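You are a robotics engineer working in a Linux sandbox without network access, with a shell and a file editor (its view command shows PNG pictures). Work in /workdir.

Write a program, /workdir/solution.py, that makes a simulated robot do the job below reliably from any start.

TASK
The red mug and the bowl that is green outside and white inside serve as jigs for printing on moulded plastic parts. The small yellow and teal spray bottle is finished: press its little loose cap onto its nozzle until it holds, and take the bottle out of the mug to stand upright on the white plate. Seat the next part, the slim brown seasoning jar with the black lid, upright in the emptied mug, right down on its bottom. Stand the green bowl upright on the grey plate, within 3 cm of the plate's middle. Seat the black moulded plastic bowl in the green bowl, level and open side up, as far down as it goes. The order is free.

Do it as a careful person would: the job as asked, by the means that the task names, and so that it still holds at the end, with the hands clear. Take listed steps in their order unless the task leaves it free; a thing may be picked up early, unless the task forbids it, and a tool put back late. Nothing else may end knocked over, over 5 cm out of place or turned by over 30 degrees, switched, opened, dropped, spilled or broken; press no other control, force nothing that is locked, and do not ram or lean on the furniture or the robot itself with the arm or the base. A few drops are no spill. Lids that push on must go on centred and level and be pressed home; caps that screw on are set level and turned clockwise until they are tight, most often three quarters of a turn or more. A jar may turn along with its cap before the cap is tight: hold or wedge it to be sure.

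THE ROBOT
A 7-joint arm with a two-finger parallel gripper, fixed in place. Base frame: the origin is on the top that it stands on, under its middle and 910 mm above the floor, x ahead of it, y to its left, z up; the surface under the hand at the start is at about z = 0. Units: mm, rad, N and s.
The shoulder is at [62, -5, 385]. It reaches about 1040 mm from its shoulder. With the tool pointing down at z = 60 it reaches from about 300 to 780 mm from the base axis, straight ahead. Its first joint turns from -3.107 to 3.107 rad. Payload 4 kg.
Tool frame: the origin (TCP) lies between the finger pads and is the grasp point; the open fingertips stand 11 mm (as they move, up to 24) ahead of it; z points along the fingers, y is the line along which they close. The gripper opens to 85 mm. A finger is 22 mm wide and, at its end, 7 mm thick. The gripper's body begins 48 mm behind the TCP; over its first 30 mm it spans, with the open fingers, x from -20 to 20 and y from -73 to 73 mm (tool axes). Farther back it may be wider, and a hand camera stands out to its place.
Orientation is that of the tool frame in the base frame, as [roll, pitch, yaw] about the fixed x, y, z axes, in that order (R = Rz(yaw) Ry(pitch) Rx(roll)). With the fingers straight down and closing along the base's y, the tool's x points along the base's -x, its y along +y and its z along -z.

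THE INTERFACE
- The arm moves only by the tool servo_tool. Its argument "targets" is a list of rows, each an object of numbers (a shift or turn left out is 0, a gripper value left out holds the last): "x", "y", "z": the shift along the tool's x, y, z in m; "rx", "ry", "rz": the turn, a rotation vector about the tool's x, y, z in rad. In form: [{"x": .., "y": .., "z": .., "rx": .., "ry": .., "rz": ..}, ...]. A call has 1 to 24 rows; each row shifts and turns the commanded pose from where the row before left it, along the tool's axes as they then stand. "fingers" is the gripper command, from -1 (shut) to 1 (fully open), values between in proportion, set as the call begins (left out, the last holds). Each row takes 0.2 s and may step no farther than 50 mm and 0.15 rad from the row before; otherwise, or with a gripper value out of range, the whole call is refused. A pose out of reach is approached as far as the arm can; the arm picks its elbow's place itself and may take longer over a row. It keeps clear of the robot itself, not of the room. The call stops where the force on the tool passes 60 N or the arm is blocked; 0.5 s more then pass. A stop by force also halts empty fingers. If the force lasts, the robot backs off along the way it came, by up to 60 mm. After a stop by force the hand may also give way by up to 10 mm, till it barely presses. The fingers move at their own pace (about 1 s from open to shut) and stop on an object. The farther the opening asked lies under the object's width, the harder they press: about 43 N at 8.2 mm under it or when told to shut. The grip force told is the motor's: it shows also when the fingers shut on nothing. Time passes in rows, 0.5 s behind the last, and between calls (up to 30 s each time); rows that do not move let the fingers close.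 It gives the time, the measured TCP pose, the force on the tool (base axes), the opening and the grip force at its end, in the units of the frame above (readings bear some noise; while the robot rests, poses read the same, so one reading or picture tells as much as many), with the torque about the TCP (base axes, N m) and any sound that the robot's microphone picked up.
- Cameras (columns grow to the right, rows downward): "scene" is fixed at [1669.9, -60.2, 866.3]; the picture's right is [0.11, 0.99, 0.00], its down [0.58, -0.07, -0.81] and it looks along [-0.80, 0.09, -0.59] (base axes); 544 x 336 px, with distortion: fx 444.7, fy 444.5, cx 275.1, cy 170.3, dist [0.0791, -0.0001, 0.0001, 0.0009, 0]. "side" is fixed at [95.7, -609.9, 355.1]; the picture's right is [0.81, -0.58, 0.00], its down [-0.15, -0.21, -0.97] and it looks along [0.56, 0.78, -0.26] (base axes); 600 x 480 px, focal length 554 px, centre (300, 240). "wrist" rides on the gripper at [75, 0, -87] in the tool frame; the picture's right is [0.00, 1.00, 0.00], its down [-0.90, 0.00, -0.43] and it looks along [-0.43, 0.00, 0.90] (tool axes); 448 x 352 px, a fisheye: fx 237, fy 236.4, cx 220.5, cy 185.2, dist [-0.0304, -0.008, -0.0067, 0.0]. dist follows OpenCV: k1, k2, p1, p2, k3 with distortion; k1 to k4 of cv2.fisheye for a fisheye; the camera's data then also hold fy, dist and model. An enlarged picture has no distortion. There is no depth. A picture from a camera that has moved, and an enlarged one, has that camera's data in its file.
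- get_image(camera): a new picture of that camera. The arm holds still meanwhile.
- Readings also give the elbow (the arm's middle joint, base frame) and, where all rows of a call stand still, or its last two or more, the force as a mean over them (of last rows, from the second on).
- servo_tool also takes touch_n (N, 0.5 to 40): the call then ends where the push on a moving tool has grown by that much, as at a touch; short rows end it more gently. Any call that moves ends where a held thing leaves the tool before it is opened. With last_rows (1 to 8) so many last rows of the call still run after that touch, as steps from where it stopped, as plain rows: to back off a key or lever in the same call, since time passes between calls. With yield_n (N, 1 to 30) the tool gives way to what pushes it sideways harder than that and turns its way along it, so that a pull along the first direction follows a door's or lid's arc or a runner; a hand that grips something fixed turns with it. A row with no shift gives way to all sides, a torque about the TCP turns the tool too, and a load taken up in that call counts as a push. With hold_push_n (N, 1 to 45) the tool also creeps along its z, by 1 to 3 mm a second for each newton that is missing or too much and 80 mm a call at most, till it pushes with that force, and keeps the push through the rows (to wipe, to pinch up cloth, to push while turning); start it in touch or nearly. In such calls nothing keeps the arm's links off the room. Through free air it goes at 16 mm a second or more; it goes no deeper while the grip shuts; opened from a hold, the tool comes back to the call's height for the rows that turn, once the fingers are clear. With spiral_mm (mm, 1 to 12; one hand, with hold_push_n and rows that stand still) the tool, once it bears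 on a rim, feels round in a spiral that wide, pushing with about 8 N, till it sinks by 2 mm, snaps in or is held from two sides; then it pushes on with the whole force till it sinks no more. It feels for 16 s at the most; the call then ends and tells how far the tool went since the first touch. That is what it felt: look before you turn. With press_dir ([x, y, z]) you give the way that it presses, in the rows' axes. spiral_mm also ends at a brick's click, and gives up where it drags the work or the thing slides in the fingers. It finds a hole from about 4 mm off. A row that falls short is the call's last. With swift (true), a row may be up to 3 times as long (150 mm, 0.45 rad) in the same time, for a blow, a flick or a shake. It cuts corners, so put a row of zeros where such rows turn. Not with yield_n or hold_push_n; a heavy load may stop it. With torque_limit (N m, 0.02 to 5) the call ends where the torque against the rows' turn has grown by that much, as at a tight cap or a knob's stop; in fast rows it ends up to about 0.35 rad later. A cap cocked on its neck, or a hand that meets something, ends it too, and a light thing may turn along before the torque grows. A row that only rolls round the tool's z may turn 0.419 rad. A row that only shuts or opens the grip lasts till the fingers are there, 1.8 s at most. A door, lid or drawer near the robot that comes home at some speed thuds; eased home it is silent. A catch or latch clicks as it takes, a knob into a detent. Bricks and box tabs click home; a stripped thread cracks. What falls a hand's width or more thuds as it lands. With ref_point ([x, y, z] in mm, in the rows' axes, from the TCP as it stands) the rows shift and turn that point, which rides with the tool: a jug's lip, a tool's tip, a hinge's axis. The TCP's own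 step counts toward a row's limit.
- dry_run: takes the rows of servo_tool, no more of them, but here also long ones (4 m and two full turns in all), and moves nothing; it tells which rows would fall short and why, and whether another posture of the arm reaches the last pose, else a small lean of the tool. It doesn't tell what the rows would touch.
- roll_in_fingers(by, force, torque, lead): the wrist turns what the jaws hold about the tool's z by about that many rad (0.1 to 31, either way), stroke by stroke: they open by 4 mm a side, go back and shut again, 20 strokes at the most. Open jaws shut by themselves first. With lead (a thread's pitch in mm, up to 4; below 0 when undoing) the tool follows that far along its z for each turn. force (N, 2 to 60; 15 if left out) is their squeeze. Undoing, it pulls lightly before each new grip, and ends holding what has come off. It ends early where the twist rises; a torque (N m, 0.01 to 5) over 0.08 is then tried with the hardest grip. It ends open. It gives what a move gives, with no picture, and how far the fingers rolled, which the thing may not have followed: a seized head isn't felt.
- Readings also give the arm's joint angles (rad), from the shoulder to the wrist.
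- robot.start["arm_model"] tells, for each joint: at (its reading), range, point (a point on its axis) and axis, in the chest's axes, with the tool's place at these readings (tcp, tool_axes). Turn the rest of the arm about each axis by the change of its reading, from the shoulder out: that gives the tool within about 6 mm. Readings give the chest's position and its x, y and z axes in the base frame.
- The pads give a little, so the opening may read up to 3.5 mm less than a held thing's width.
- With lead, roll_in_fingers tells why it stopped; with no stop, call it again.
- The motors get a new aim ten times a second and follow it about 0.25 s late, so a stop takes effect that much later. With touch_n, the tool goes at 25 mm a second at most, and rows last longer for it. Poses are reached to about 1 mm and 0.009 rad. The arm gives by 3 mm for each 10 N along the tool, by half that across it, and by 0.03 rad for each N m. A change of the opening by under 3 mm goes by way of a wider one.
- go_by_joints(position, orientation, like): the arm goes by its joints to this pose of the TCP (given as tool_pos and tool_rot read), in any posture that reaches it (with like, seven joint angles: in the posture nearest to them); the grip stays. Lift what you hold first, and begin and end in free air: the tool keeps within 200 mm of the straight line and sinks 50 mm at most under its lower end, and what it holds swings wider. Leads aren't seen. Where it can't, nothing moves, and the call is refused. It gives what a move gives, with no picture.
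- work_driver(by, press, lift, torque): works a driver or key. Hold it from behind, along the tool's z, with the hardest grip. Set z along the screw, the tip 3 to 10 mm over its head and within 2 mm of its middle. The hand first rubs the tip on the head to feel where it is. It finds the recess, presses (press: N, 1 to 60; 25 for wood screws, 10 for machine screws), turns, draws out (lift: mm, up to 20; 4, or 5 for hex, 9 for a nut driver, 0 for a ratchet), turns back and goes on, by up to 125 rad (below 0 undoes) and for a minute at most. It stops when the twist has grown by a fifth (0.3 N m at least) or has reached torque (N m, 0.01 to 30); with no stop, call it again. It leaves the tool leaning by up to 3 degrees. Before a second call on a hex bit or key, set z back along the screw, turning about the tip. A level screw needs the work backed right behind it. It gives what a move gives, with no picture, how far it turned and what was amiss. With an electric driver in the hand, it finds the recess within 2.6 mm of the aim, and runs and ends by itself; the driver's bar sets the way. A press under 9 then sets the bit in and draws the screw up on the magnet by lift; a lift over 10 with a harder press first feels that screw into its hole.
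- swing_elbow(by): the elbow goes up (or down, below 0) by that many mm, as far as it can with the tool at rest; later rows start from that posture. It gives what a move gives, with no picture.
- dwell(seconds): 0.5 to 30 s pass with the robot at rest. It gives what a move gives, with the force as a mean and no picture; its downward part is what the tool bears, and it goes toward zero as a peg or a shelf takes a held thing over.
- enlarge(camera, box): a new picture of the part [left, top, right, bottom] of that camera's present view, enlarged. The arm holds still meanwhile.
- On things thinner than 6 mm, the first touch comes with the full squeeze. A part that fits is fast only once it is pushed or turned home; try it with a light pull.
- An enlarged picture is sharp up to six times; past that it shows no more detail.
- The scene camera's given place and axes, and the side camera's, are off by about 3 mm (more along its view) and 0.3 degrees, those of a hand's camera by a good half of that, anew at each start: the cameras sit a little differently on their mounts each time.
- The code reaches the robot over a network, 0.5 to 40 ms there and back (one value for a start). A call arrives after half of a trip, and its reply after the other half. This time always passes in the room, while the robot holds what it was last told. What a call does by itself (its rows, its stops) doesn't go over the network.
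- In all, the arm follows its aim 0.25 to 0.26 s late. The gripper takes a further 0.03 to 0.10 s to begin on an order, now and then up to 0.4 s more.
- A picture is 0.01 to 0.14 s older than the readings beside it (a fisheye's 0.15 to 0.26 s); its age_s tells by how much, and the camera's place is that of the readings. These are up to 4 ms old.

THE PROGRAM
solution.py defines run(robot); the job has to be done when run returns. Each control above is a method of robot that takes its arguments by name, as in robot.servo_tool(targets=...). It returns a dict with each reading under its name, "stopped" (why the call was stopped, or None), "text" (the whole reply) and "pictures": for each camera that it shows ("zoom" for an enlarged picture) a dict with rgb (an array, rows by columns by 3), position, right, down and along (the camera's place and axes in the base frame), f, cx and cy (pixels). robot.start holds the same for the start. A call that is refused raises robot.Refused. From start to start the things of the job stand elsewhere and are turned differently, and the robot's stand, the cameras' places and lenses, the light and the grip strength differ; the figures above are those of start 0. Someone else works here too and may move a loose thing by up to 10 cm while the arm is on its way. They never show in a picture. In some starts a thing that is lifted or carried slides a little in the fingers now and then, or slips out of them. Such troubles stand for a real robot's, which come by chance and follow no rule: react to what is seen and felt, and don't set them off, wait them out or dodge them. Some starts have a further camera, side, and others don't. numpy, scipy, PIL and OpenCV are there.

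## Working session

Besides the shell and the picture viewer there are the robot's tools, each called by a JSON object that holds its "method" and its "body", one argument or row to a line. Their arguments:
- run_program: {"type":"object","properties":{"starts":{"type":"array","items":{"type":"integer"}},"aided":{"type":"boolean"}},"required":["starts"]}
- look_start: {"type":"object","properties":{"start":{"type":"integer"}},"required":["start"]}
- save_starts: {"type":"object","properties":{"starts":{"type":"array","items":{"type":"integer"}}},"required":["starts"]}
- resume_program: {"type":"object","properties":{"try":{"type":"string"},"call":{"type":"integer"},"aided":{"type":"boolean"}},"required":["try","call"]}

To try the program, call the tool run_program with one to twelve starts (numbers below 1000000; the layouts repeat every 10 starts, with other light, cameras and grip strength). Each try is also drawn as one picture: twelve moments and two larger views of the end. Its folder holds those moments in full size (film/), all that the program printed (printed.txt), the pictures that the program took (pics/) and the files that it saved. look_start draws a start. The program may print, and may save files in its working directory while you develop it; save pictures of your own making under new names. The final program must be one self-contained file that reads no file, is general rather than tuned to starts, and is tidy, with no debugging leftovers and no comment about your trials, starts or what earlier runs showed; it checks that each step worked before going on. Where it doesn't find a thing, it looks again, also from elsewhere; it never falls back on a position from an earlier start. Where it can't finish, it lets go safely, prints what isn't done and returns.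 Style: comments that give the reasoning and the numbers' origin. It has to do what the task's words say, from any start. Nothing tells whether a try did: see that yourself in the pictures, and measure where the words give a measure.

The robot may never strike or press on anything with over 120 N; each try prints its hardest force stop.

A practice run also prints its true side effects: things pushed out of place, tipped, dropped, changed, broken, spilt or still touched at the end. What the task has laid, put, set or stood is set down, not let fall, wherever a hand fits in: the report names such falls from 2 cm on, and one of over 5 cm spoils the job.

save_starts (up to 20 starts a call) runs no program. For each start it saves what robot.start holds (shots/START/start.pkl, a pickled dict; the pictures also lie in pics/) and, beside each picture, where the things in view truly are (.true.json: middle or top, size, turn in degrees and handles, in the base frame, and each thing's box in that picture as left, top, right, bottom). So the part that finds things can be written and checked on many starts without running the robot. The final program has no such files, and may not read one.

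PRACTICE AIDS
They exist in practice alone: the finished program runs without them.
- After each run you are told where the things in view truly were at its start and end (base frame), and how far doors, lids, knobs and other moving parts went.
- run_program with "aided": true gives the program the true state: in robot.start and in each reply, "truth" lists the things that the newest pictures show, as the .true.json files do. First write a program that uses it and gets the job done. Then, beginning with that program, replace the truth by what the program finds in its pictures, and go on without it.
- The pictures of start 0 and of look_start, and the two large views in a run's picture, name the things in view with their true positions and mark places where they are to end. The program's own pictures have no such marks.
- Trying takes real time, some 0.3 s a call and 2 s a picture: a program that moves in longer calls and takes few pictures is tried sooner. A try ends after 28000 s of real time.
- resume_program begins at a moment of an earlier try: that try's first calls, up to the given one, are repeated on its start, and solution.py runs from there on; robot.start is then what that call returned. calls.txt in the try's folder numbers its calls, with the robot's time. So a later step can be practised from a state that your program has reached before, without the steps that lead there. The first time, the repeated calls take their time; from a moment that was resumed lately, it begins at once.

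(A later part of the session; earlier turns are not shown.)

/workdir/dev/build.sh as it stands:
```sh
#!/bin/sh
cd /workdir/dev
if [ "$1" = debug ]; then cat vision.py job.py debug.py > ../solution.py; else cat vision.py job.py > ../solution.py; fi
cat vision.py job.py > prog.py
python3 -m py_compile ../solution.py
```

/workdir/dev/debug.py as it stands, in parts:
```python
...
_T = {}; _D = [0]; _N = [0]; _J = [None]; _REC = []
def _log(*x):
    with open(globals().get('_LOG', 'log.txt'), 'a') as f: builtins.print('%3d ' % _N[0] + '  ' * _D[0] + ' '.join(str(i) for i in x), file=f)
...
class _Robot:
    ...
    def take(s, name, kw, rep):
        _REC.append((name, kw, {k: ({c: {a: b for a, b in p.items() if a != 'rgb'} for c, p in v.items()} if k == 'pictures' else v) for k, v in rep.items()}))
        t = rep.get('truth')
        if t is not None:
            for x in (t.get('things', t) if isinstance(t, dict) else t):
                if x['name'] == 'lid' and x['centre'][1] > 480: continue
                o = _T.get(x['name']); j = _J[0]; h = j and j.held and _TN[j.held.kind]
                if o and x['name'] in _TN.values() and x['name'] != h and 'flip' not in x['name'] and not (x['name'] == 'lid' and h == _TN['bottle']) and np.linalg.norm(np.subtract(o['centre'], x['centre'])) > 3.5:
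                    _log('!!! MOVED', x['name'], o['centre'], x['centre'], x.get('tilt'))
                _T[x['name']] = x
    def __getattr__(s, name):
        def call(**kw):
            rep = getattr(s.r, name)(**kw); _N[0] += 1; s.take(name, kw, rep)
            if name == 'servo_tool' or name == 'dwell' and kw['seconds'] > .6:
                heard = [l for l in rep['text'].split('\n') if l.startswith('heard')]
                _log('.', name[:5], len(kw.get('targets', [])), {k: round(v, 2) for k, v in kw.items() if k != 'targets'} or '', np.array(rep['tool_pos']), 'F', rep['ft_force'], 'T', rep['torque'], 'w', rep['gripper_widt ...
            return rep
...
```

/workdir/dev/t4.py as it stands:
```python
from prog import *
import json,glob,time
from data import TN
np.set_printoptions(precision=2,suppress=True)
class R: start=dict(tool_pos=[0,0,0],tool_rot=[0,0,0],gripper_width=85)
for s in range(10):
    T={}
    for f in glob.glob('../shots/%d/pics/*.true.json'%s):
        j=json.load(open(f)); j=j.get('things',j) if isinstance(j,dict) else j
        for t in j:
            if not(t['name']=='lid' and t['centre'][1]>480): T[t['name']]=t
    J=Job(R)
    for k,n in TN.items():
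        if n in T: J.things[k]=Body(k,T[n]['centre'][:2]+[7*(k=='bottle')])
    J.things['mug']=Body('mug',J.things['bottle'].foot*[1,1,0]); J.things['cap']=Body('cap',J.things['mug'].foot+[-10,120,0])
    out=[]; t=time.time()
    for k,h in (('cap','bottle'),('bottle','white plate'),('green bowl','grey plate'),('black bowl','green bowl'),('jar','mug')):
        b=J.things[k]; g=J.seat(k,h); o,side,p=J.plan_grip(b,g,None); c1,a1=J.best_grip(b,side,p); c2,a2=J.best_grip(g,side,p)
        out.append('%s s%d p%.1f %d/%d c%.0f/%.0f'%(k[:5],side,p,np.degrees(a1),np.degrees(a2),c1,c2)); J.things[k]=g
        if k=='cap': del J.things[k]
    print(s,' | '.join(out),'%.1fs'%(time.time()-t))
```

```bash
cd /workdir/dev && sed -i 's/^class R: start=/class R: Refused=KeyError; start=/' t4.py && python3 t4.py | cut -c1-230 | head -3; ls ../runs/010_start51 ; python3 - <<'E'
d=open('debug.py').read()
d=d.replace("""                _T[x['name']] = x
""","""                _T[x['name']] = x
                if h == x['name'] and 'tool_pos' in rep:
                    ih = (np.array(x['centre']) - rep['tool_pos']) @ Rotation.from_euler('xyz', rep['tool_rot']).as_matrix(); old = _T.get('ih')
                    if old and old[0] is j.origin and np.linalg.norm(old[1] - ih) > 3.4: _log('!!! SLID', h, old[1], '->', ih, 'tilt', x['tilt'], 'at', x['centre'])
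                    _T['ih'] = (j.origin, ih)
""")
d=d.replace("""if name == 'servo_tool' or name == 'dwell' and kw['seconds'] > .6:""","""if name == 'servo_tool' or name == 'dwell' and kw['seconds'] > .6:""")
open('debug.py','w').write(d)
E
./build.sh debug
```

```text
0 cap s1 p0.0 20/260 c19/0 | bottl s1 p0.0 260/260 c0/0 | green s-1 p0.0 190/140 c0/4 | black s-1 p0.0 200/140 c0/4 | jar s1 p0.0 280/260 c0/0 2.9s
1 cap s1 p0.0 350/270 c8/0 | bottl s1 p0.0 270/270 c0/0 | green s-1 p0.0 190/140 c0/4 | black s-1 p0.0 190/140 c1/4 | jar s1 p0.0 290/270 c0/0 2.9s
2 cap s1 p0.0 350/270 c8/0 | bottl s1 p0.0 270/270 c0/0 | green s-1 p0.0 190/150 c0/11 | black s-1 p0.0 180/150 c2/5 | jar s1 p0.0 290/270 c0/0 2.7s
calls.txt
film
film.png
log.txt
pics
printed.txt
rec.pkl
solution.py
```

{"method": "run_program", "body": {
  "starts": [60,61,62,63,64,65,66,67,68,69],
  "aided": true
}}

```text
start 60: the program ran to its end; ended at 243 s after 188 calls; force stops 0; side effects: none; picture: runs/011_start60/film.png
truly, at the start (base frame, mm): throat spray bottle middle [680.0, -70.0, 83.0], turned 0.0 degrees; small serving plate middle [464.0, -74.0, 13.0], turned 4.0 degrees; seasoning jar middle [582.0, 88.0, 63.0], turned 87.0 degrees; mug middle [680.0, -88.0, 48.0], turned -90.0 degrees; cereal bowl middle [850.0, 150.0, 34.0], turned 0.0 degrees; side plate middle [840.0, -40.0, 10.0], turned 0.0 degrees; black plastic bowl middle [712.0, 257.0, 30.0], turned 0.0 degrees; seasoning jar flip lid middle [582.0, 88.0, 130.0], turned to -0.0 degrees (shut 0.0, open 150.0); lid middle [670.0, 50.0, 16.0], turned 0.0 degrees; bag of shredded cheese middle [494.0, 388.0, 54.0]; spinach leaf middle [340.0, 263.0, 8.0], turned 90.0 degrees; clear salad tub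 middle [310.0, 267.0, 43.0], turned 95.0 degrees; crumpled clear bag middle [628.0, 387.0, 41.0]; spinach leaf middle [278.0, 196.0, 9.0], turned 21.0 degrees; salt canister spout middle [880.0, 279.0, 137.0], turned to -0.0 degrees (shut 0.0, open 60.0)
truly, at the end (base frame, mm): throat spray bottle middle [465.0, -75.0, 82.0], turned -1.0 degrees; small serving plate middle [464.0, -74.0, 13.0], turned 4.0 degrees; seasoning jar middle [682.0, -69.0, 70.0], turned 70.0 degrees; mug middle [680.0, -88.0, 48.0], turned -90.0 degrees; cereal bowl middle [841.0, -40.0, 40.0], turned -50.0 degrees; side plate middle [840.0, -40.0, 10.0], turned 0.0 degrees; black plastic bowl middle [841.0, -40.0, 64.0], turned -58.0 degrees; lid middle [465.0, -75.0, 166.0], turned -116.0 degrees; seasoning jar flip lid middle [683.0, -69.0, 137.0], turned to 0.0 degrees (shut 0.0, open 150.0); spinach leaf middle [278.0, 196.0, 9.0], turned 21.0 degrees; clear salad tub middle [310.0, 267.0, 43.0], turned 95.0 degrees; spinach leaf middle [340.0, 263.0, 8.0], turned 90.0 degrees
truly, parts that move: seasoning jar flip lid turns from 0 (shut) to 150 (open) degrees: -0 at the start, -0 to -0 on the way, 0 at the end; salt canister spout turns from 0 (shut) to 60 (open) degrees: -0 at the start, -0 to -0 on the way, -0 at the end; egg carton lid turns from 0 (shut) to 165 (open) degrees: 6.9 at the start, 6.9 to 6.9 on the way, 6.9 at the end
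Not done: the green bowl is not seated on the grey plate.
Not done: the black bowl is not seated on the green bowl.

start 61: the program ran to its end; ended at 257 s after 206 calls; force stops 0; side effects: none; picture: runs/011_start61/film.png
truly, at the start (base frame, mm): throat spray bottle middle [680.0, -20.0, 83.0], turned 0.0 degrees; small serving plate middle [499.0, -11.0, 13.0], turned -99.0 degrees; seasoning jar middle [528.0, 200.0, 63.0], turned -132.0 degrees; mug middle [680.0, -38.0, 48.0], turned -90.0 degrees; cereal bowl middle [850.0, 200.0, 34.0], turned 0.0 degrees; side plate middle [840.0, 10.0, 10.0], turned 0.0 degrees; black plastic bowl middle [712.0, 307.0, 30.0], turned 0.0 degrees
truly, at the end (base frame, mm): throat spray bottle middle [499.0, -11.0, 82.0], turned 0.0 degrees; small serving plate middle [499.0, -11.0, 13.0], turned -98.0 degrees; seasoning jar middle [682.0, -22.0, 70.0], turned 119.0 degrees; mug middle [680.0, -38.0, 48.0], turned -90.0 degrees; cereal bowl middle [843.0, 9.0, 40.0], turned -50.0 degrees; side plate middle [840.0, 10.0, 10.0], turned 0.0 degrees; black plastic bowl middle [844.0, 9.0, 64.0], turned -52.0 degrees; lid middle [499.0, -11.0, 166.0], turned -79.0 degrees; seasoning jar flip lid middle [682.0, -22.0, 137.0], turned to -0.0 degrees (shut 0.0, open 150.0); spinach leaf middle [278.0, 246.0, 9.0], turned 21.0 degrees
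truly, parts that move: seasoning jar flip lid turns from 0 (shut) to 150 (open) degrees: -0 at the start, -0 to -0 on the way, -0 at the end; salt canister spout turns from 0 (shut) to 60 (open) degrees: -0 at the start, -0 to -0 on the way, -0 at the end; egg carton lid turns from 0 (shut) to 165 (open) degrees: 6.9 at the start, 6.9 to 6.9 on the way, 6.9 at the end
Not done: the green bowl is not seated on the grey plate.
Not done: the black bowl is not seated on the green bowl.

start 62: the program ran to its end; ended at 335 s after 253 calls; force stops 1, the hardest at 68 N; side effects: red mug was pushed out of place; picture: runs/011_start62/film.png
truly, at the start (base frame, mm): throat spray bottle middle [730.0, -20.0, 83.0], turned 0.0 degrees; small serving plate middle [335.0, -17.0, 13.0], turned -172.0 degrees; seasoning jar middle [604.0, 231.0, 63.0], turned -104.0 degrees; mug middle [730.0, -38.0, 48.0], turned -90.0 degrees; cereal bowl middle [900.0, 200.0, 34.0], turned 0.0 degrees; side plate middle [890.0, 10.0, 10.0], turned 0.0 degrees; black plastic bowl middle [762.0, 307.0, 30.0], turned 0.0 degrees; seasoning jar flip lid middle [604.0, 231.0, 130.0], turned to -0.0 degrees (shut 0.0, open 150.0); lid middle [720.0, 100.0, 16.0], turned 0.0 degrees
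truly, at the end (base frame, mm): throat spray bottle middle [336.0, -17.0, 82.0], turned 77.0 degrees; small serving plate middle [335.0, -17.0, 13.0], turned -171.0 degrees; seasoning jar middle [727.0, 87.0, 70.0], turned -114.0 degrees; mug middle [732.0, 72.0, 48.0], turned -55.0 degrees; cereal bowl middle [895.0, 11.0, 40.0], turned 10.0 degrees; side plate middle [890.0, 10.0, 10.0], turned 0.0 degrees; black plastic bowl middle [896.0, 11.0, 64.0], turned -42.0 degrees; lid middle [336.0, -17.0, 167.0], turned -16.0 degrees; seasoning jar flip lid middle [726.0, 87.0, 137.0], turned to -0.0 degrees (shut 0.0, open 150.0); spinach leaf middle [328.0, 246.0, 9.0], turned 21.0 degrees
truly, parts that move: seasoning jar flip lid turns from 0 (shut) to 150 (open) degrees: -0 at the start, -0 to -0 on the way, -0 at the end; salt canister spout turns from 0 (shut) to 60 (open) degrees: -0 at the start, -0 to -0 on the way, -0 at the end; egg carton lid turns from 0 (shut) to 165 (open) degrees: 6.9 at the start, 6.9 to 6.9 on the way, 6.9 at the end
Trouble: the cap does not hold on the nozzle
While putting back: the arm stopped: stopped in row 5: the force on the tool passed its limit at 68 N (the readings are from after the stop); the commanded pose is now the measured one
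Not done: the cap is not seated on the bottle.
Not done: the green bowl is not seated on the grey plate.
Not done: the black bowl is not seated on the green bowl.

start 63: the program ran to its end; ended at 301 s after 237 calls; force stops 0; side effects: none; picture: runs/011_start63/film.png
truly, at the start (base frame, mm): throat spray bottle middle [680.0, -70.0, 83.0], turned 0.0 degrees; small serving plate middle [475.0, -20.0, 13.0], turned -91.0 degrees; seasoning jar middle [542.0, 189.0, 63.0], turned -143.0 degrees; mug middle [680.0, -88.0, 48.0], turned -90.0 degrees; cereal bowl middle [850.0, 150.0, 34.0], turned 0.0 degrees; side plate middle [849.0, -79.0, 10.0], turned 90.0 degrees; black plastic bowl middle [712.0, 257.0, 30.0], turned 0.0 degrees; clear salad tub middle [310.0, 267.0, 43.0], turned 95.0 degrees; spinach leaf middle [278.0, 196.0, 9.0], turned 21.0 degrees; spinach leaf middle [340.0, 263.0, 8.0], turned 90.0 degrees; spinach leaf middle [288.0, 348.0, 9.0], turned 160.0 degrees; seasoning jar flip lid middle [542.0, 189.0, 130.0], turned to -0.0 degrees (shut 0.0, open 150.0); short pepper oil bottle middle [319.0, 556.0, 126.0], turned 50.0 degrees; bag of shredded cheese middle [494.0, 388.0, 54.0]; tall pepper oil bottle middle [304.0, 636.0, 173.0], turned 50.0 degrees
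truly, at the end (base frame, mm): throat spray bottle middle [474.0, -19.0, 82.0], turned 10.0 degrees; small serving plate middle [475.0, -20.0, 13.0], turned -91.0 degrees; seasoning jar middle [684.0, -68.0, 70.0], turned 97.0 degrees; mug middle [680.0, -88.0, 48.0], turned -90.0 degrees; cereal bowl middle [849.0, -78.0, 40.0], turned -61.0 degrees; side plate middle [849.0, -79.0, 10.0], turned 90.0 degrees; black plastic bowl middle [849.0, -78.0, 64.0], turned 41.0 degrees; lid middle [474.0, -19.0, 166.0], turned -80.0 degrees; seasoning jar flip lid middle [684.0, -68.0, 137.0], turned to -0.0 degrees (shut 0.0, open 150.0); spinach leaf middle [278.0, 196.0, 9.0], turned 21.0 degrees; clear salad tub middle [310.0, 267.0, 43.0], turned 95.0 degrees; spinach leaf middle [340.0, 263.0, 8.0], turned 90.0 degrees
truly, parts that move: seasoning jar flip lid turns from 0 (shut) to 150 (open) degrees: -0 at the start, -0 to -0 on the way, -0 at the end; salt canister spout turns from 0 (shut) to 60 (open) degrees: -0 at the start, -0 to -0 on the way, -0 at the end; egg carton lid turns from 0 (shut) to 165 (open) degrees: 6.9 at the start, 6.9 to 6.9 on the way, 6.9 at the end
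Trouble: the thing left the fingers

start 64: the program ran to its end; ended at 471 s after 364 calls; force stops 1, the hardest at 60 N; side effects: red mug was pushed out of place; picture: runs/011_start64/film.png
truly, at the start (base frame, mm): throat spray bottle middle [630.0, -20.0, 83.0], turned 0.0 degrees; small serving plate middle [452.0, -18.0, 13.0], turned -180.0 degrees; seasoning jar middle [500.0, 175.0, 63.0], turned -167.0 degrees; mug middle [630.0, -38.0, 48.0], turned -90.0 degrees; cereal bowl middle [800.0, 200.0, 34.0], turned 0.0 degrees; side plate middle [790.0, 10.0, 10.0], turned 0.0 degrees; black plastic bowl middle [662.0, 307.0, 30.0], turned 0.0 degrees; seasoning jar flip lid middle [500.0, 175.0, 130.0], turned to -0.0 degrees (shut 0.0, open 150.0); lid middle [620.0, 100.0, 16.0], turned 0.0 degrees
truly, at the end (base frame, mm): throat spray bottle middle [453.0, -19.0, 82.0], turned 81.0 degrees; small serving plate middle [452.0, -18.0, 13.0], turned -180.0 degrees; seasoning jar middle [619.0, 85.0, 70.0], turned 91.0 degrees; mug middle [630.0, 72.0, 48.0], turned -51.0 degrees; cereal bowl middle [793.0, 7.0, 40.0], turned 10.0 degrees; side plate middle [790.0, 10.0, 10.0], turned 0.0 degrees; black plastic bowl middle [795.0, 7.0, 64.0], turned -14.0 degrees; seasoning jar flip lid middle [619.0, 85.0, 137.0], turned to 0.0 degrees (shut 0.0, open 150.0); lid middle [552.0, 226.0, 12.0], turned 89.0 degrees
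truly, parts that move: seasoning jar flip lid turns from 0 (shut) to 150 (open) degrees: -0 at the start, -0 to -0 on the way, 0 at the end; salt canister spout turns from 0 (shut) to 60 (open) degrees: -0 at the start, -0 to -0 on the way, -0 at the end; egg carton lid turns from 0 (shut) to 165 (open) degrees: 6.9 at the start, 6.9 to 6.9 on the way, 6.9 at the end
Trouble: the cap does not hold on the nozzle
While putting back: the arm stopped: stopped in row 4: the force on the tool passed its limit at 60 N (the readings are from after the stop); the commanded pose is now the measured one
Trouble: the thing left the fingers
Not done: the cap is not seated on the bottle.
Not done: the green bowl is not seated on the grey plate.
Not done: the black bowl is not seated on the green bowl.

start 65: the program ran to its end; ended at 234 s after 186 calls; force stops 0; side effects: none; picture: runs/011_start65/film.png
truly, at the start (base frame, mm): throat spray bottle middle [680.0, -20.0, 83.0], turned 0.0 degrees; small serving plate middle [409.0, 10.0, 13.0], turned 73.0 degrees; seasoning jar middle [503.0, 263.0, 63.0], turned -59.0 degrees; mug middle [680.0, -38.0, 48.0], turned -90.0 degrees; cereal bowl middle [850.0, 200.0, 34.0], turned 0.0 degrees; side plate middle [840.0, 10.0, 10.0], turned 0.0 degrees; black plastic bowl middle [712.0, 307.0, 30.0], turned 0.0 degrees; seasoning jar flip lid middle [503.0, 263.0, 130.0], turned to -0.0 degrees (shut 0.0, open 150.0); bag of shredded cheese middle [494.0, 438.0, 54.0]; clear salad tub middle [310.0, 317.0, 43.0], turned 95.0 degrees; spinach leaf middle [340.0, 313.0, 8.0], turned 90.0 degrees; crumpled clear bag middle [628.0, 437.0, 41.0]; spinach leaf middle [278.0, 246.0, 9.0], turned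 21.0 degrees; lid middle [670.0, 100.0, 16.0], turned 0.0 degrees; spinach leaf middle [288.0, 398.0, 9.0], turned 160.0 degrees
truly, at the end (base frame, mm): throat spray bottle middle [409.0, 10.0, 82.0], turned 0.0 degrees; small serving plate middle [409.0, 10.0, 13.0], turned 73.0 degrees; seasoning jar middle [684.0, -20.0, 70.0], turned -89.0 degrees; mug middle [680.0, -38.0, 48.0], turned -90.0 degrees; cereal bowl middle [841.0, 11.0, 40.0], turned -50.0 degrees; side plate middle [840.0, 10.0, 10.0], turned 0.0 degrees; black plastic bowl middle [841.0, 11.0, 64.0], turned -73.0 degrees; lid middle [409.0, 10.0, 166.0], turned -79.0 degrees; seasoning jar flip lid middle [684.0, -20.0, 137.0], turned to 0.0 degrees (shut 0.0, open 150.0); spinach leaf middle [278.0, 246.0, 9.0], turned 21.0 degrees
truly, parts that move: seasoning jar flip lid turns from 0 (shut) to 150 (open) degrees: -0 at the start, -0 to -0 on the way, 0 at the end; salt canister spout turns from 0 (shut) to 60 (open) degrees: -0 at the start, -0 to -0 on the way, -0 at the end; egg carton lid turns from 0 (shut) to 165 (open) degrees: 6.9 at the start, 6.9 to 6.9 on the way, 6.9 at the end
Not done: the green bowl is not seated on the grey plate.
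Not done: the black bowl is not seated on the green bowl.

start 66: the program ran to its end; ended at 258 s after 196 calls; force stops 0; side effects: none; picture: runs/011_start66/film.png
truly, at the start (base frame, mm): throat spray bottle middle [730.0, -20.0, 83.0], turned 0.0 degrees; small serving plate middle [361.0, 8.0, 13.0], turned -170.0 degrees; seasoning jar middle [542.0, 266.0, 63.0], turned -110.0 degrees; mug middle [730.0, -38.0, 48.0], turned -90.0 degrees; cereal bowl middle [900.0, 200.0, 34.0], turned 0.0 degrees; side plate middle [890.0, 10.0, 10.0], turned 0.0 degrees; black plastic bowl middle [716.0, 263.0, 30.0], turned 89.0 degrees; seasoning jar flip lid middle [542.0, 266.0, 130.0], turned to -0.0 degrees (shut 0.0, open 150.0); lid middle [720.0, 100.0, 16.0], turned 0.0 degrees
truly, at the end (base frame, mm): throat spray bottle middle [362.0, 8.0, 82.0], turned 0.0 degrees; small serving plate middle [361.0, 8.0, 13.0], turned -170.0 degrees; seasoning jar middle [732.0, -21.0, 70.0], turned -140.0 degrees; mug middle [730.0, -38.0, 48.0], turned -90.0 degrees; cereal bowl middle [892.0, 10.0, 40.0], turned -41.0 degrees; side plate middle [890.0, 10.0, 10.0], turned 0.0 degrees; black plastic bowl middle [892.0, 10.0, 64.0], turned 85.0 degrees; lid middle [362.0, 8.0, 166.0], turned -80.0 degrees; seasoning jar flip lid middle [732.0, -20.0, 137.0], turned to 0.0 degrees (shut 0.0, open 150.0); spinach leaf middle [328.0, 246.0, 9.0], turned 21.0 degrees
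truly, parts that move: seasoning jar flip lid turns from 0 (shut) to 150 (open) degrees: -0 at the start, -0 to -0 on the way, 0 at the end; salt canister spout turns from 0 (shut) to 60 (open) degrees: -0 at the start, -0 to -0 on the way, -0 at the end; egg carton lid turns from 0 (shut) to 165 (open) degrees: 6.9 at the start, 6.9 to 6.9 on the way, 6.9 at the end
Not done: the green bowl is not seated on the grey plate.
Not done: the black bowl is not seated on the green bowl.

start 67: the program ran to its end; ended at 272 s after 223 calls; force stops 0; side effects: none; picture: runs/011_start67/film.png
truly, at the start (base frame, mm): throat spray bottle middle [680.0, -20.0, 83.0], turned 0.0 degrees; small serving plate middle [442.0, 39.0, 13.0], turned 92.0 degrees; seasoning jar middle [536.0, 235.0, 63.0], turned -150.0 degrees; mug middle [680.0, -38.0, 48.0], turned -90.0 degrees; cereal bowl middle [850.0, 200.0, 34.0], turned 0.0 degrees; side plate middle [840.0, 10.0, 10.0], turned 0.0 degrees; black plastic bowl middle [712.0, 307.0, 30.0], turned 0.0 degrees; seasoning jar flip lid middle [536.0, 235.0, 130.0], turned to -0.0 degrees (shut 0.0, open 150.0); bag of shredded cheese middle [494.0, 438.0, 54.0]; clear salad tub middle [310.0, 317.0, 43.0], turned 95.0 degrees; spinach leaf middle [340.0, 313.0, 8.0], turned 90.0 degrees; crumpled clear bag middle [628.0, 437.0, 41.0]; spinach leaf middle [278.0, 246.0, 9.0], turned 21.0 degrees; spinach leaf middle [288.0, 398.0, 9.0], turned 160.0 degrees; short pepper oil bottle middle [319.0, 606.0, 126.0], turned 50.0 degrees
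truly, at the end (base frame, mm): throat spray bottle middle [445.0, 40.0, 82.0], turned 10.0 degrees; small serving plate middle [442.0, 39.0, 13.0], turned 92.0 degrees; seasoning jar middle [684.0, -19.0, 70.0], turned -90.0 degrees; mug middle [680.0, -38.0, 48.0], turned -90.0 degrees; cereal bowl middle [843.0, 11.0, 40.0], turned -50.0 degrees; side plate middle [840.0, 10.0, 10.0], turned 0.0 degrees; black plastic bowl middle [843.0, 11.0, 64.0], turned -39.0 degrees; lid middle [445.0, 40.0, 166.0], turned -69.0 degrees; seasoning jar flip lid middle [683.0, -19.0, 137.0], turned to -0.0 degrees (shut 0.0, open 150.0); spinach leaf middle [278.0, 246.0, 9.0], turned 21.0 degrees
truly, parts that move: seasoning jar flip lid turns from 0 (shut) to 150 (open) degrees: -0 at the start, -0 to -0 on the way, -0 at the end; salt canister spout turns from 0 (shut) to 60 (open) degrees: -0 at the start, -0 to -0 on the way, -0 at the end; egg carton lid turns from 0 (shut) to 165 (open) degrees: 6.9 at the start, 6.9 to 6.9 on the way, 6.9 at the end
Not done: the green bowl is not seated on the grey plate.
Not done: the black bowl is not seated on the green bowl.

start 68: the program ran to its end; ended at 274 s after 221 calls; force stops 0; side effects: none; picture: runs/011_start68/film.png
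truly, at the start (base frame, mm): throat spray bottle middle [680.0, -20.0, 83.0], turned 0.0 degrees; small serving plate middle [510.0, 10.0, 13.0], turned 0.0 degrees; seasoning jar middle [531.0, 176.0, 63.0], turned 128.0 degrees; mug middle [680.0, -38.0, 48.0], turned -90.0 degrees; cereal bowl middle [850.0, 200.0, 34.0], turned 0.0 degrees; side plate middle [840.0, 10.0, 10.0], turned 0.0 degrees; black plastic bowl middle [712.0, 307.0, 30.0], turned 0.0 degrees; seasoning jar flip lid middle [531.0, 176.0, 130.0], turned to -0.0 degrees (shut 0.0, open 150.0); clear salad tub middle [310.0, 317.0, 43.0], turned 95.0 degrees; spinach leaf middle [340.0, 313.0, 8.0], turned 90.0 degrees; spinach leaf middle [278.0, 246.0, 9.0], turned 21.0 degrees; bag of shredded cheese middle [494.0, 438.0, 54.0]; spinach leaf middle [288.0, 398.0, 9.0], turned 160.0 degrees; short pepper oil bottle middle [319.0, 606.0, 126.0], turned 50.0 degrees
truly, at the end (base frame, mm): throat spray bottle middle [508.0, 11.0, 82.0], turned 4.0 degrees; small serving plate middle [510.0, 10.0, 13.0], turned 0.0 degrees; seasoning jar middle [682.0, -22.0, 70.0], turned 108.0 degrees; mug middle [680.0, -38.0, 48.0], turned -90.0 degrees; cereal bowl middle [845.0, 13.0, 40.0], turned -52.0 degrees; side plate middle [840.0, 10.0, 10.0], turned 0.0 degrees; black plastic bowl middle [845.0, 13.0, 64.0], turned -50.0 degrees; lid middle [508.0, 11.0, 166.0], turned -74.0 degrees; seasoning jar flip lid middle [683.0, -21.0, 137.0], turned to 0.0 degrees (shut 0.0, open 150.0); spinach leaf middle [278.0, 246.0, 9.0], turned 21.0 degrees
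truly, parts that move: seasoning jar flip lid turns from 0 (shut) to 150 (open) degrees: -0 at the start, -0 to -0 on the way, 0 at the end; salt canister spout turns from 0 (shut) to 60 (open) degrees: -0 at the start, -0 to -0 on the way, -0 at the end; egg carton lid turns from 0 (shut) to 165 (open) degrees: 6.9 at the start, 6.9 to 6.9 on the way, 6.9 at the end
Not done: the green bowl is not seated on the grey plate.
Not done: the black bowl is not seated on the green bowl.

start 69: the program ran to its end; ended at 269 s after 218 calls; force stops 0; side effects: none; picture: runs/011_start69/film.png
truly, at the start (base frame, mm): throat spray bottle middle [730.0, -20.0, 83.0], turned 0.0 degrees; small serving plate middle [494.0, 1.0, 13.0], turned -177.0 degrees; seasoning jar middle [544.0, 177.0, 63.0], turned 126.0 degrees; mug middle [730.0, -38.0, 48.0], turned -90.0 degrees; cereal bowl middle [900.0, 200.0, 34.0], turned 0.0 degrees; side plate middle [890.0, 10.0, 10.0], turned 0.0 degrees; black plastic bowl middle [719.0, 253.0, 30.0], turned 4.0 degrees; seasoning jar flip lid middle [544.0, 177.0, 130.0], turned to -0.0 degrees (shut 0.0, open 150.0); spinach leaf middle [328.0, 246.0, 9.0], turned 21.0 degrees; clear salad tub middle [360.0, 317.0, 43.0], turned 95.0 degrees; spinach leaf middle [390.0, 313.0, 8.0], turned 90.0 degrees; spinach leaf middle [338.0, 398.0, 9.0], turned 160.0 degrees; bag of shredded cheese middle [544.0, 438.0, 54.0]
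truly, at the end (base frame, mm): throat spray bottle middle [494.0, -1.0, 82.0], turned -7.0 degrees; small serving plate middle [494.0, 1.0, 13.0], turned -177.0 degrees; seasoning jar middle [734.0, -19.0, 70.0], turned 105.0 degrees; mug middle [730.0, -38.0, 48.0], turned -90.0 degrees; cereal bowl middle [895.0, 9.0, 40.0], turned 26.0 degrees; side plate middle [890.0, 10.0, 10.0], turned 0.0 degrees; black plastic bowl middle [895.0, 9.0, 64.0], turned -21.0 degrees; lid middle [494.0, -1.0, 166.0], turned -85.0 degrees; seasoning jar flip lid middle [735.0, -19.0, 137.0], turned to -0.0 degrees (shut 0.0, open 150.0); spinach leaf middle [328.0, 246.0, 9.0], turned 21.0 degrees
truly, parts that move: seasoning jar flip lid turns from 0 (shut) to 150 (open) degrees: -0 at the start, -0 to 0.1 on the way, -0 at the end; salt canister spout turns from 0 (shut) to 60 (open) degrees: -0 at the start, -0 to -0 on the way, -0 at the end
Not done: the green bowl is not seated on the grey plate.
Not done: the black bowl is not seated on the green bowl.
```

```bash
cd /workdir; cat > dev/lg.sh <<'E'
#!/bin/sh
# lg.sh RUN FROM TO : compact log
awk -v a=$2 -v b=$3 '$1>=a && $1<=b' /workdir/runs/*$1/log.txt | grep -v "  measure <" | sed 's/stopped in row/ROW/; s/: the force on the tool changed by as much *a* */ touch/; s/np.float64//g; s/  */ /g; s/ T \[[^]]*\]//' | cut -c1-${4:-170}
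E
chmod +x dev/lg.sh; grep -h '!!!\|PRINT\|true_up' runs/011_start6*/log.txt /dev/null -H | sed 's/runs.011_start//; s/.log.txt//; s/  */ /g' | grep -v 'Not done' | cut -c1-200; dev/lg.sh 011_start62 18 75 | grep -v 'servo 1 \['
```

```text
60: 25 true_up_camera -> <cap [665.5 48.4 0. ] tilt 0.0 sc 0.00 ERR [-2.5 -0.6 0. ] ttilt 0> mount [ 0.6 0. -0.8] inhand [ 0.4 -2.4 33. ]
60: 36 !!! MOVED throat spray bottle [680.0, -70.0, 83.0] [678.0, -70.0, 88.0] 1
60: 38 !!! MOVED throat spray bottle [679.0, -70.0, 89.0] [679.0, -70.0, 83.0] 1
61: 25 true_up_camera -> <cap [672.7 98.9 -0. ] tilt 0.0 sc 0.00 ERR [ 1.7 -1.1 -0. ] ttilt 0> mount [-2.5 0. 3.4] inhand [-0.6 1.9 32.8]
61: 37 !!! MOVED throat spray bottle [680.0, -20.0, 83.0] [678.0, -19.0, 89.0] 1
61: 39 !!! MOVED throat spray bottle [678.0, -20.0, 89.0] [678.0, -20.0, 83.0] 1
62: 27 true_up_camera -> <cap [722.1 100.3 0. ] tilt 0.0 sc 0.00 ERR [0.1 0.3 0. ] ttilt 0> mount [0. 0. 0.] inhand [ 0.3 0.2 32. ]
62: 85 PRINT Trouble: the cap does not hold on the nozzle
62: 86 !!! MOVED throat spray bottle [732.0, -20.0, 83.0] [727.0, -20.0, 107.0] 2
62: 87 !!! MOVED throat spray bottle [727.0, -20.0, 107.0] [722.0, 98.0, 117.0] 1
62: 87 !!! MOVED mug [730.0, -38.0, 48.0] [732.0, 71.0, 48.0] 0
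62: 88 !!! MOVED throat spray bottle [722.0, 98.0, 117.0] [726.0, 96.0, 83.0] 1
62: 88 !!! SLID lid [-0.1 0.2 15.5] -> [-2.5 0.5 5.3] tilt 0 at [728.0, 97.0, 168.0]
62: 88 PRINT While putting back: the arm stopped: stopped in row 5: the force on the tool passed its limit at 68 N (the readings are from after the stop); the commanded pose is now the measured one
62: 90 !!! MOVED lid [728.0, 98.0, 168.0] [724.0, 95.0, 168.0] 0
63: 25 true_up_camera -> <cap [671.2 50.5 0. ] tilt 0.0 sc 0.00 ERR [ 1.2 0.5 -1. ] ttilt 0> mount [-0.2 0. 0.3] inhand [-0.3 0.8 33.6]
63: 38 !!! MOVED throat spray bottle [680.0, -70.0, 83.0] [680.0, -69.0, 89.0] 0
63: 40 !!! MOVED throat spray bottle [680.0, -69.0, 89.0] [680.0, -69.0, 83.0] 0
63:124 PRINT Trouble: the thing left the fingers
63:125 !!! MOVED black plastic bowl [663.0, 202.0, 34.0] [669.0, 204.0, 30.0] 0
64: 25 true_up_camera -> <cap [619.6 102.1 0. ] tilt 0.0 sc 0.00 ERR [-0.4 2.1 0. ] ttilt 0> mount [ 1.6 0. -2.2] inhand [ 1.2 -0.7 32.3]
64:138 PRINT Trouble: the cap does not hold on the nozzle
64:139 !!! MOVED throat spray bottle [630.0, -19.0, 83.0] [630.0, -20.0, 115.0] 1
64:140 !!! MOVED throat spray bottle [630.0, -20.0, 115.0] [619.0, 97.0, 115.0] 1
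64:140 !!! MOVED mug [630.0, -38.0, 48.0] [630.0, 72.0, 48.0] 0
64:141 !!! MOVED throat spray bottle [619.0, 97.0, 115.0] [623.0, 96.0, 84.0] 2
64:141 !!! SLID lid [-0.2 -0.2 13.3] -> [-2.5 0.1 5.5] tilt 1 at [625.0, 98.0, 168.0]
64:141 PRINT While putting back: the arm stopped: stopped in row 4: the force on the tool passed its limit at 60 N (the readings are from after the stop); the commanded pose is now the measured one
64:143 !!! MOVED lid [625.0, 98.0, 168.0] [623.0, 94.0, 168.0] 0
64:175 PRINT Trouble: the thing left the fingers
64:176 !!! MOVED lid [554.0, 165.0, 14.0] [552.0, 213.0, 12.0] 90
64:177 !!! MOVED lid [552.0, 213.0, 12.0] [552.0, 226.0, 12.0] 90
64:210 !!! SLID throat spray bottle [-0.8 0.8 77.1] -> [-1. -0.4 81.1] tilt 0 at [451.0, -12.0, 114.0]
64:275 !!! MOVED black plastic bowl [662.0, 307.0, 30.0] [658.0, 310.0, 30.0] 1
64:282 !!! SLID black plastic bowl [ 2.9 58.5 63.5] -> [ 2. 58.3 69.1] tilt 1 at [790.0, 7.0, 139.0]
64:289 !!! MOVED cereal bowl [790.0, 9.0, 40.0] [793.0, 7.0, 40.0] 0
64:289 !!! SLID black plastic bowl [ 1.4 57.3 70. ] -> [ 1.6 61. 66.1] tilt 4 at [795.0, 7.0, 64.0]
65: 25 true_up_camera -> <cap [669.4 100.9 -0. ] tilt 0.0 sc 0.00 ERR [-0.6 0.9 -0. ] ttilt 0> mount [ 1. 0. -1.4] inhand [ 0.9 -0.2 33.2]
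65: 34 !!! MOVED throat spray bottle [679.0, -20.0, 83.0] [679.0, -21.0, 89.0] 0
65: 36 !!! MOVED throat spray bottle [679.0, -21.0, 89.0] [679.0, -21.0, 83.0] 0
66: 25 true_up_camera -> <cap [719.3 100.5 0. ] tilt 0.0 sc 0.00 ERR [-0.7 0.5 0. ] ttilt 0> mount [-2. 0. 2.8] inhand [-0.7 -0.3 33.2]
66: 42 !!! MOVED throat spray bottle [730.0, -20.0, 83.0] [730.0, -19.0, 89.0] 1
66: 44 !!! MOVED throat spray bottle [730.0, -19.0, 90.0] [730.0, -19.0, 83.0] 1
66:128 !!! MOVED black plastic bowl [716.0, 263.0, 30.0] [714.0, 260.0, 30.0] 1
67: 25 true_up_camera -> <cap [669. 101.7 -0. ] tilt 0.0 sc 0.00 ERR [ 0. 1.7 -0. ] ttilt 0> mount [-1.9 -0. 2.6] inhand [-0.9 -0.8 33.9]
67: 45 !!! MOVED throat spray bottle [681.0, -20.0, 83.0] [681.0, -20.0, 88.0] 1
67: 47 !!! MOVED throat spray bottle [681.0, -20.0, 88.0] [682.0, -20.0, 83.0] 1
68: 25 true_up_camera -> <cap [670.3 98. -0. ] tilt 0.0 sc 0.00 ERR [ 0.3 -2. -0. ] ttilt 0> mount [-3. 0. 4.1] inhand [-1. 0.5 32.2]
68: 71 !!! MOVED throat spray bottle [682.0, -20.0, 84.0] [683.0, -20.0, 92.0] 0
68: 73 !!! MOVED throat spray bottle [683.0, -20.0, 92.0] [683.0, -20.0, 83.0] 1
69: 25 true_up_camera -> <cap [717.7 100.9 -0. ] tilt 0.0 sc 0.00 ERR [-0.3 0.9 -0. ] ttilt 0> mount [0. 0. 0.] inhand [ 0.4 0.1 32.7]
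69: 45 !!! MOVED throat spray bottle [729.0, -20.0, 83.0] [728.0, -19.0, 89.0] 1
69: 47 !!! MOVED throat spray bottle [728.0, -19.0, 89.0] [729.0, -20.0, 83.0] 1
69: 94 !!! MOVED cereal bowl [900.0, 200.0, 34.0] [867.0, 201.0, 34.0] 0
69:148 !!! MOVED black plastic bowl [719.0, 253.0, 30.0] [718.0, 258.0, 30.0] 1
69:185 !!! SLID seasoning jar [-1.2 0.6 53.5] -> [-0.2 0.4 58.6] tilt 1 at [663.0, -18.0, 192.0]
 20 . servo 13 {'touch_n': 6} [721.8 98.3 33.5] F [-0.5, 0.4, 0.4] w 50.5 
 23 approach -> True
 24 . servo 1 {'fingers': -1.0} [721.9 100. 32. ] F [-0.3, -0.6, 0.0] w 23.8 
 27 true_up_camera -> <cap [722.1 100.3 0. ] tilt 0.0 sc 0.00 ERR [0.1 0.3 0. ] ttilt 0> mount [0. 0. 0.] inhand [ 0.3 0.2 32. ]
 27 bring_over 'bottle' (35.0)
 28 . servo 6 [721.5 101.3 213. ] F [0.4, 0.2, -0.8] w 23.8 
 29 . servo 13 [732.4 -20.9 226.2] F [0.2, 0.3, -0.1] w 23.8 
 32 measure_held -> <cap [733.4 -22.9 194.1] tilt 0.3 sc 0.00 ERR [ 1.3 -1.8 0.1] ttilt 0> inhand [ 0.9 1.7 32. ] axis [ 0.1 -0.1]
 32 recognise 'bottle' -> <bottle [731.2 -21.8 7. ] tilt 0.0 sc 0.79 ERR [ 1.2 -1.8 0. ] ttilt 0>
 32 feel_onto_nozzle
 36 . servo 21 {'touch_n': 3} [730.7 -19.4 191. ] F [-0.5, 0.9, -0.1] w 23.8 ROW 9 touch
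 43 . servo 21 {'touch_n': 3} [732. -20.5 191. ] F [0.1, -0.6, 0.8] w 23.8 ROW 9 touch
 46 . servo 21 {'touch_n': 3} [728.9 -19.5 190.9] F [0.2, -0.4, 0.7] w 23.8 ROW 10 touch
 50 . servo 21 {'touch_n': 3} [731.6 -19.3 191.1] F [0.1, 0.4, 0.0] w 23.8 ROW 9 touch
 57 . servo 21 {'touch_n': 3} [730.1 -21.3 191. ] F [-0.5, 0.5, 0.7] w 23.8 ROW 8 touch
 60 . servo 21 {'touch_n': 3} [729.6 -19.2 190.8] F [0.1, 0.3, 0.9] w 23.8 ROW 9 touch
 67 . servo 21 {'touch_n': 3} [731.3 -20.3 191.1] F [0.2, 0.3, 0.8] w 23.8 ROW 8 touch
 68 feel_onto_nozzle -> False
 68 bring_over 'bottle' (35.0)
 73 measure_held -> <cap [732. -21.6 193.5] tilt 0.2 sc 0.00 ERR [ 1. -1.6 -0.5] ttilt 0> inhand [ 0.8 1.7 32. ] axis [ 0.1 -0.1]
 73 recognise 'bottle' -> <bottle [731.3 -21.5 7. ] tilt 0.0 sc 0.80 ERR [ 1.3 -1.5 0. ] ttilt 0>
 73 feel_onto_nozzle
```

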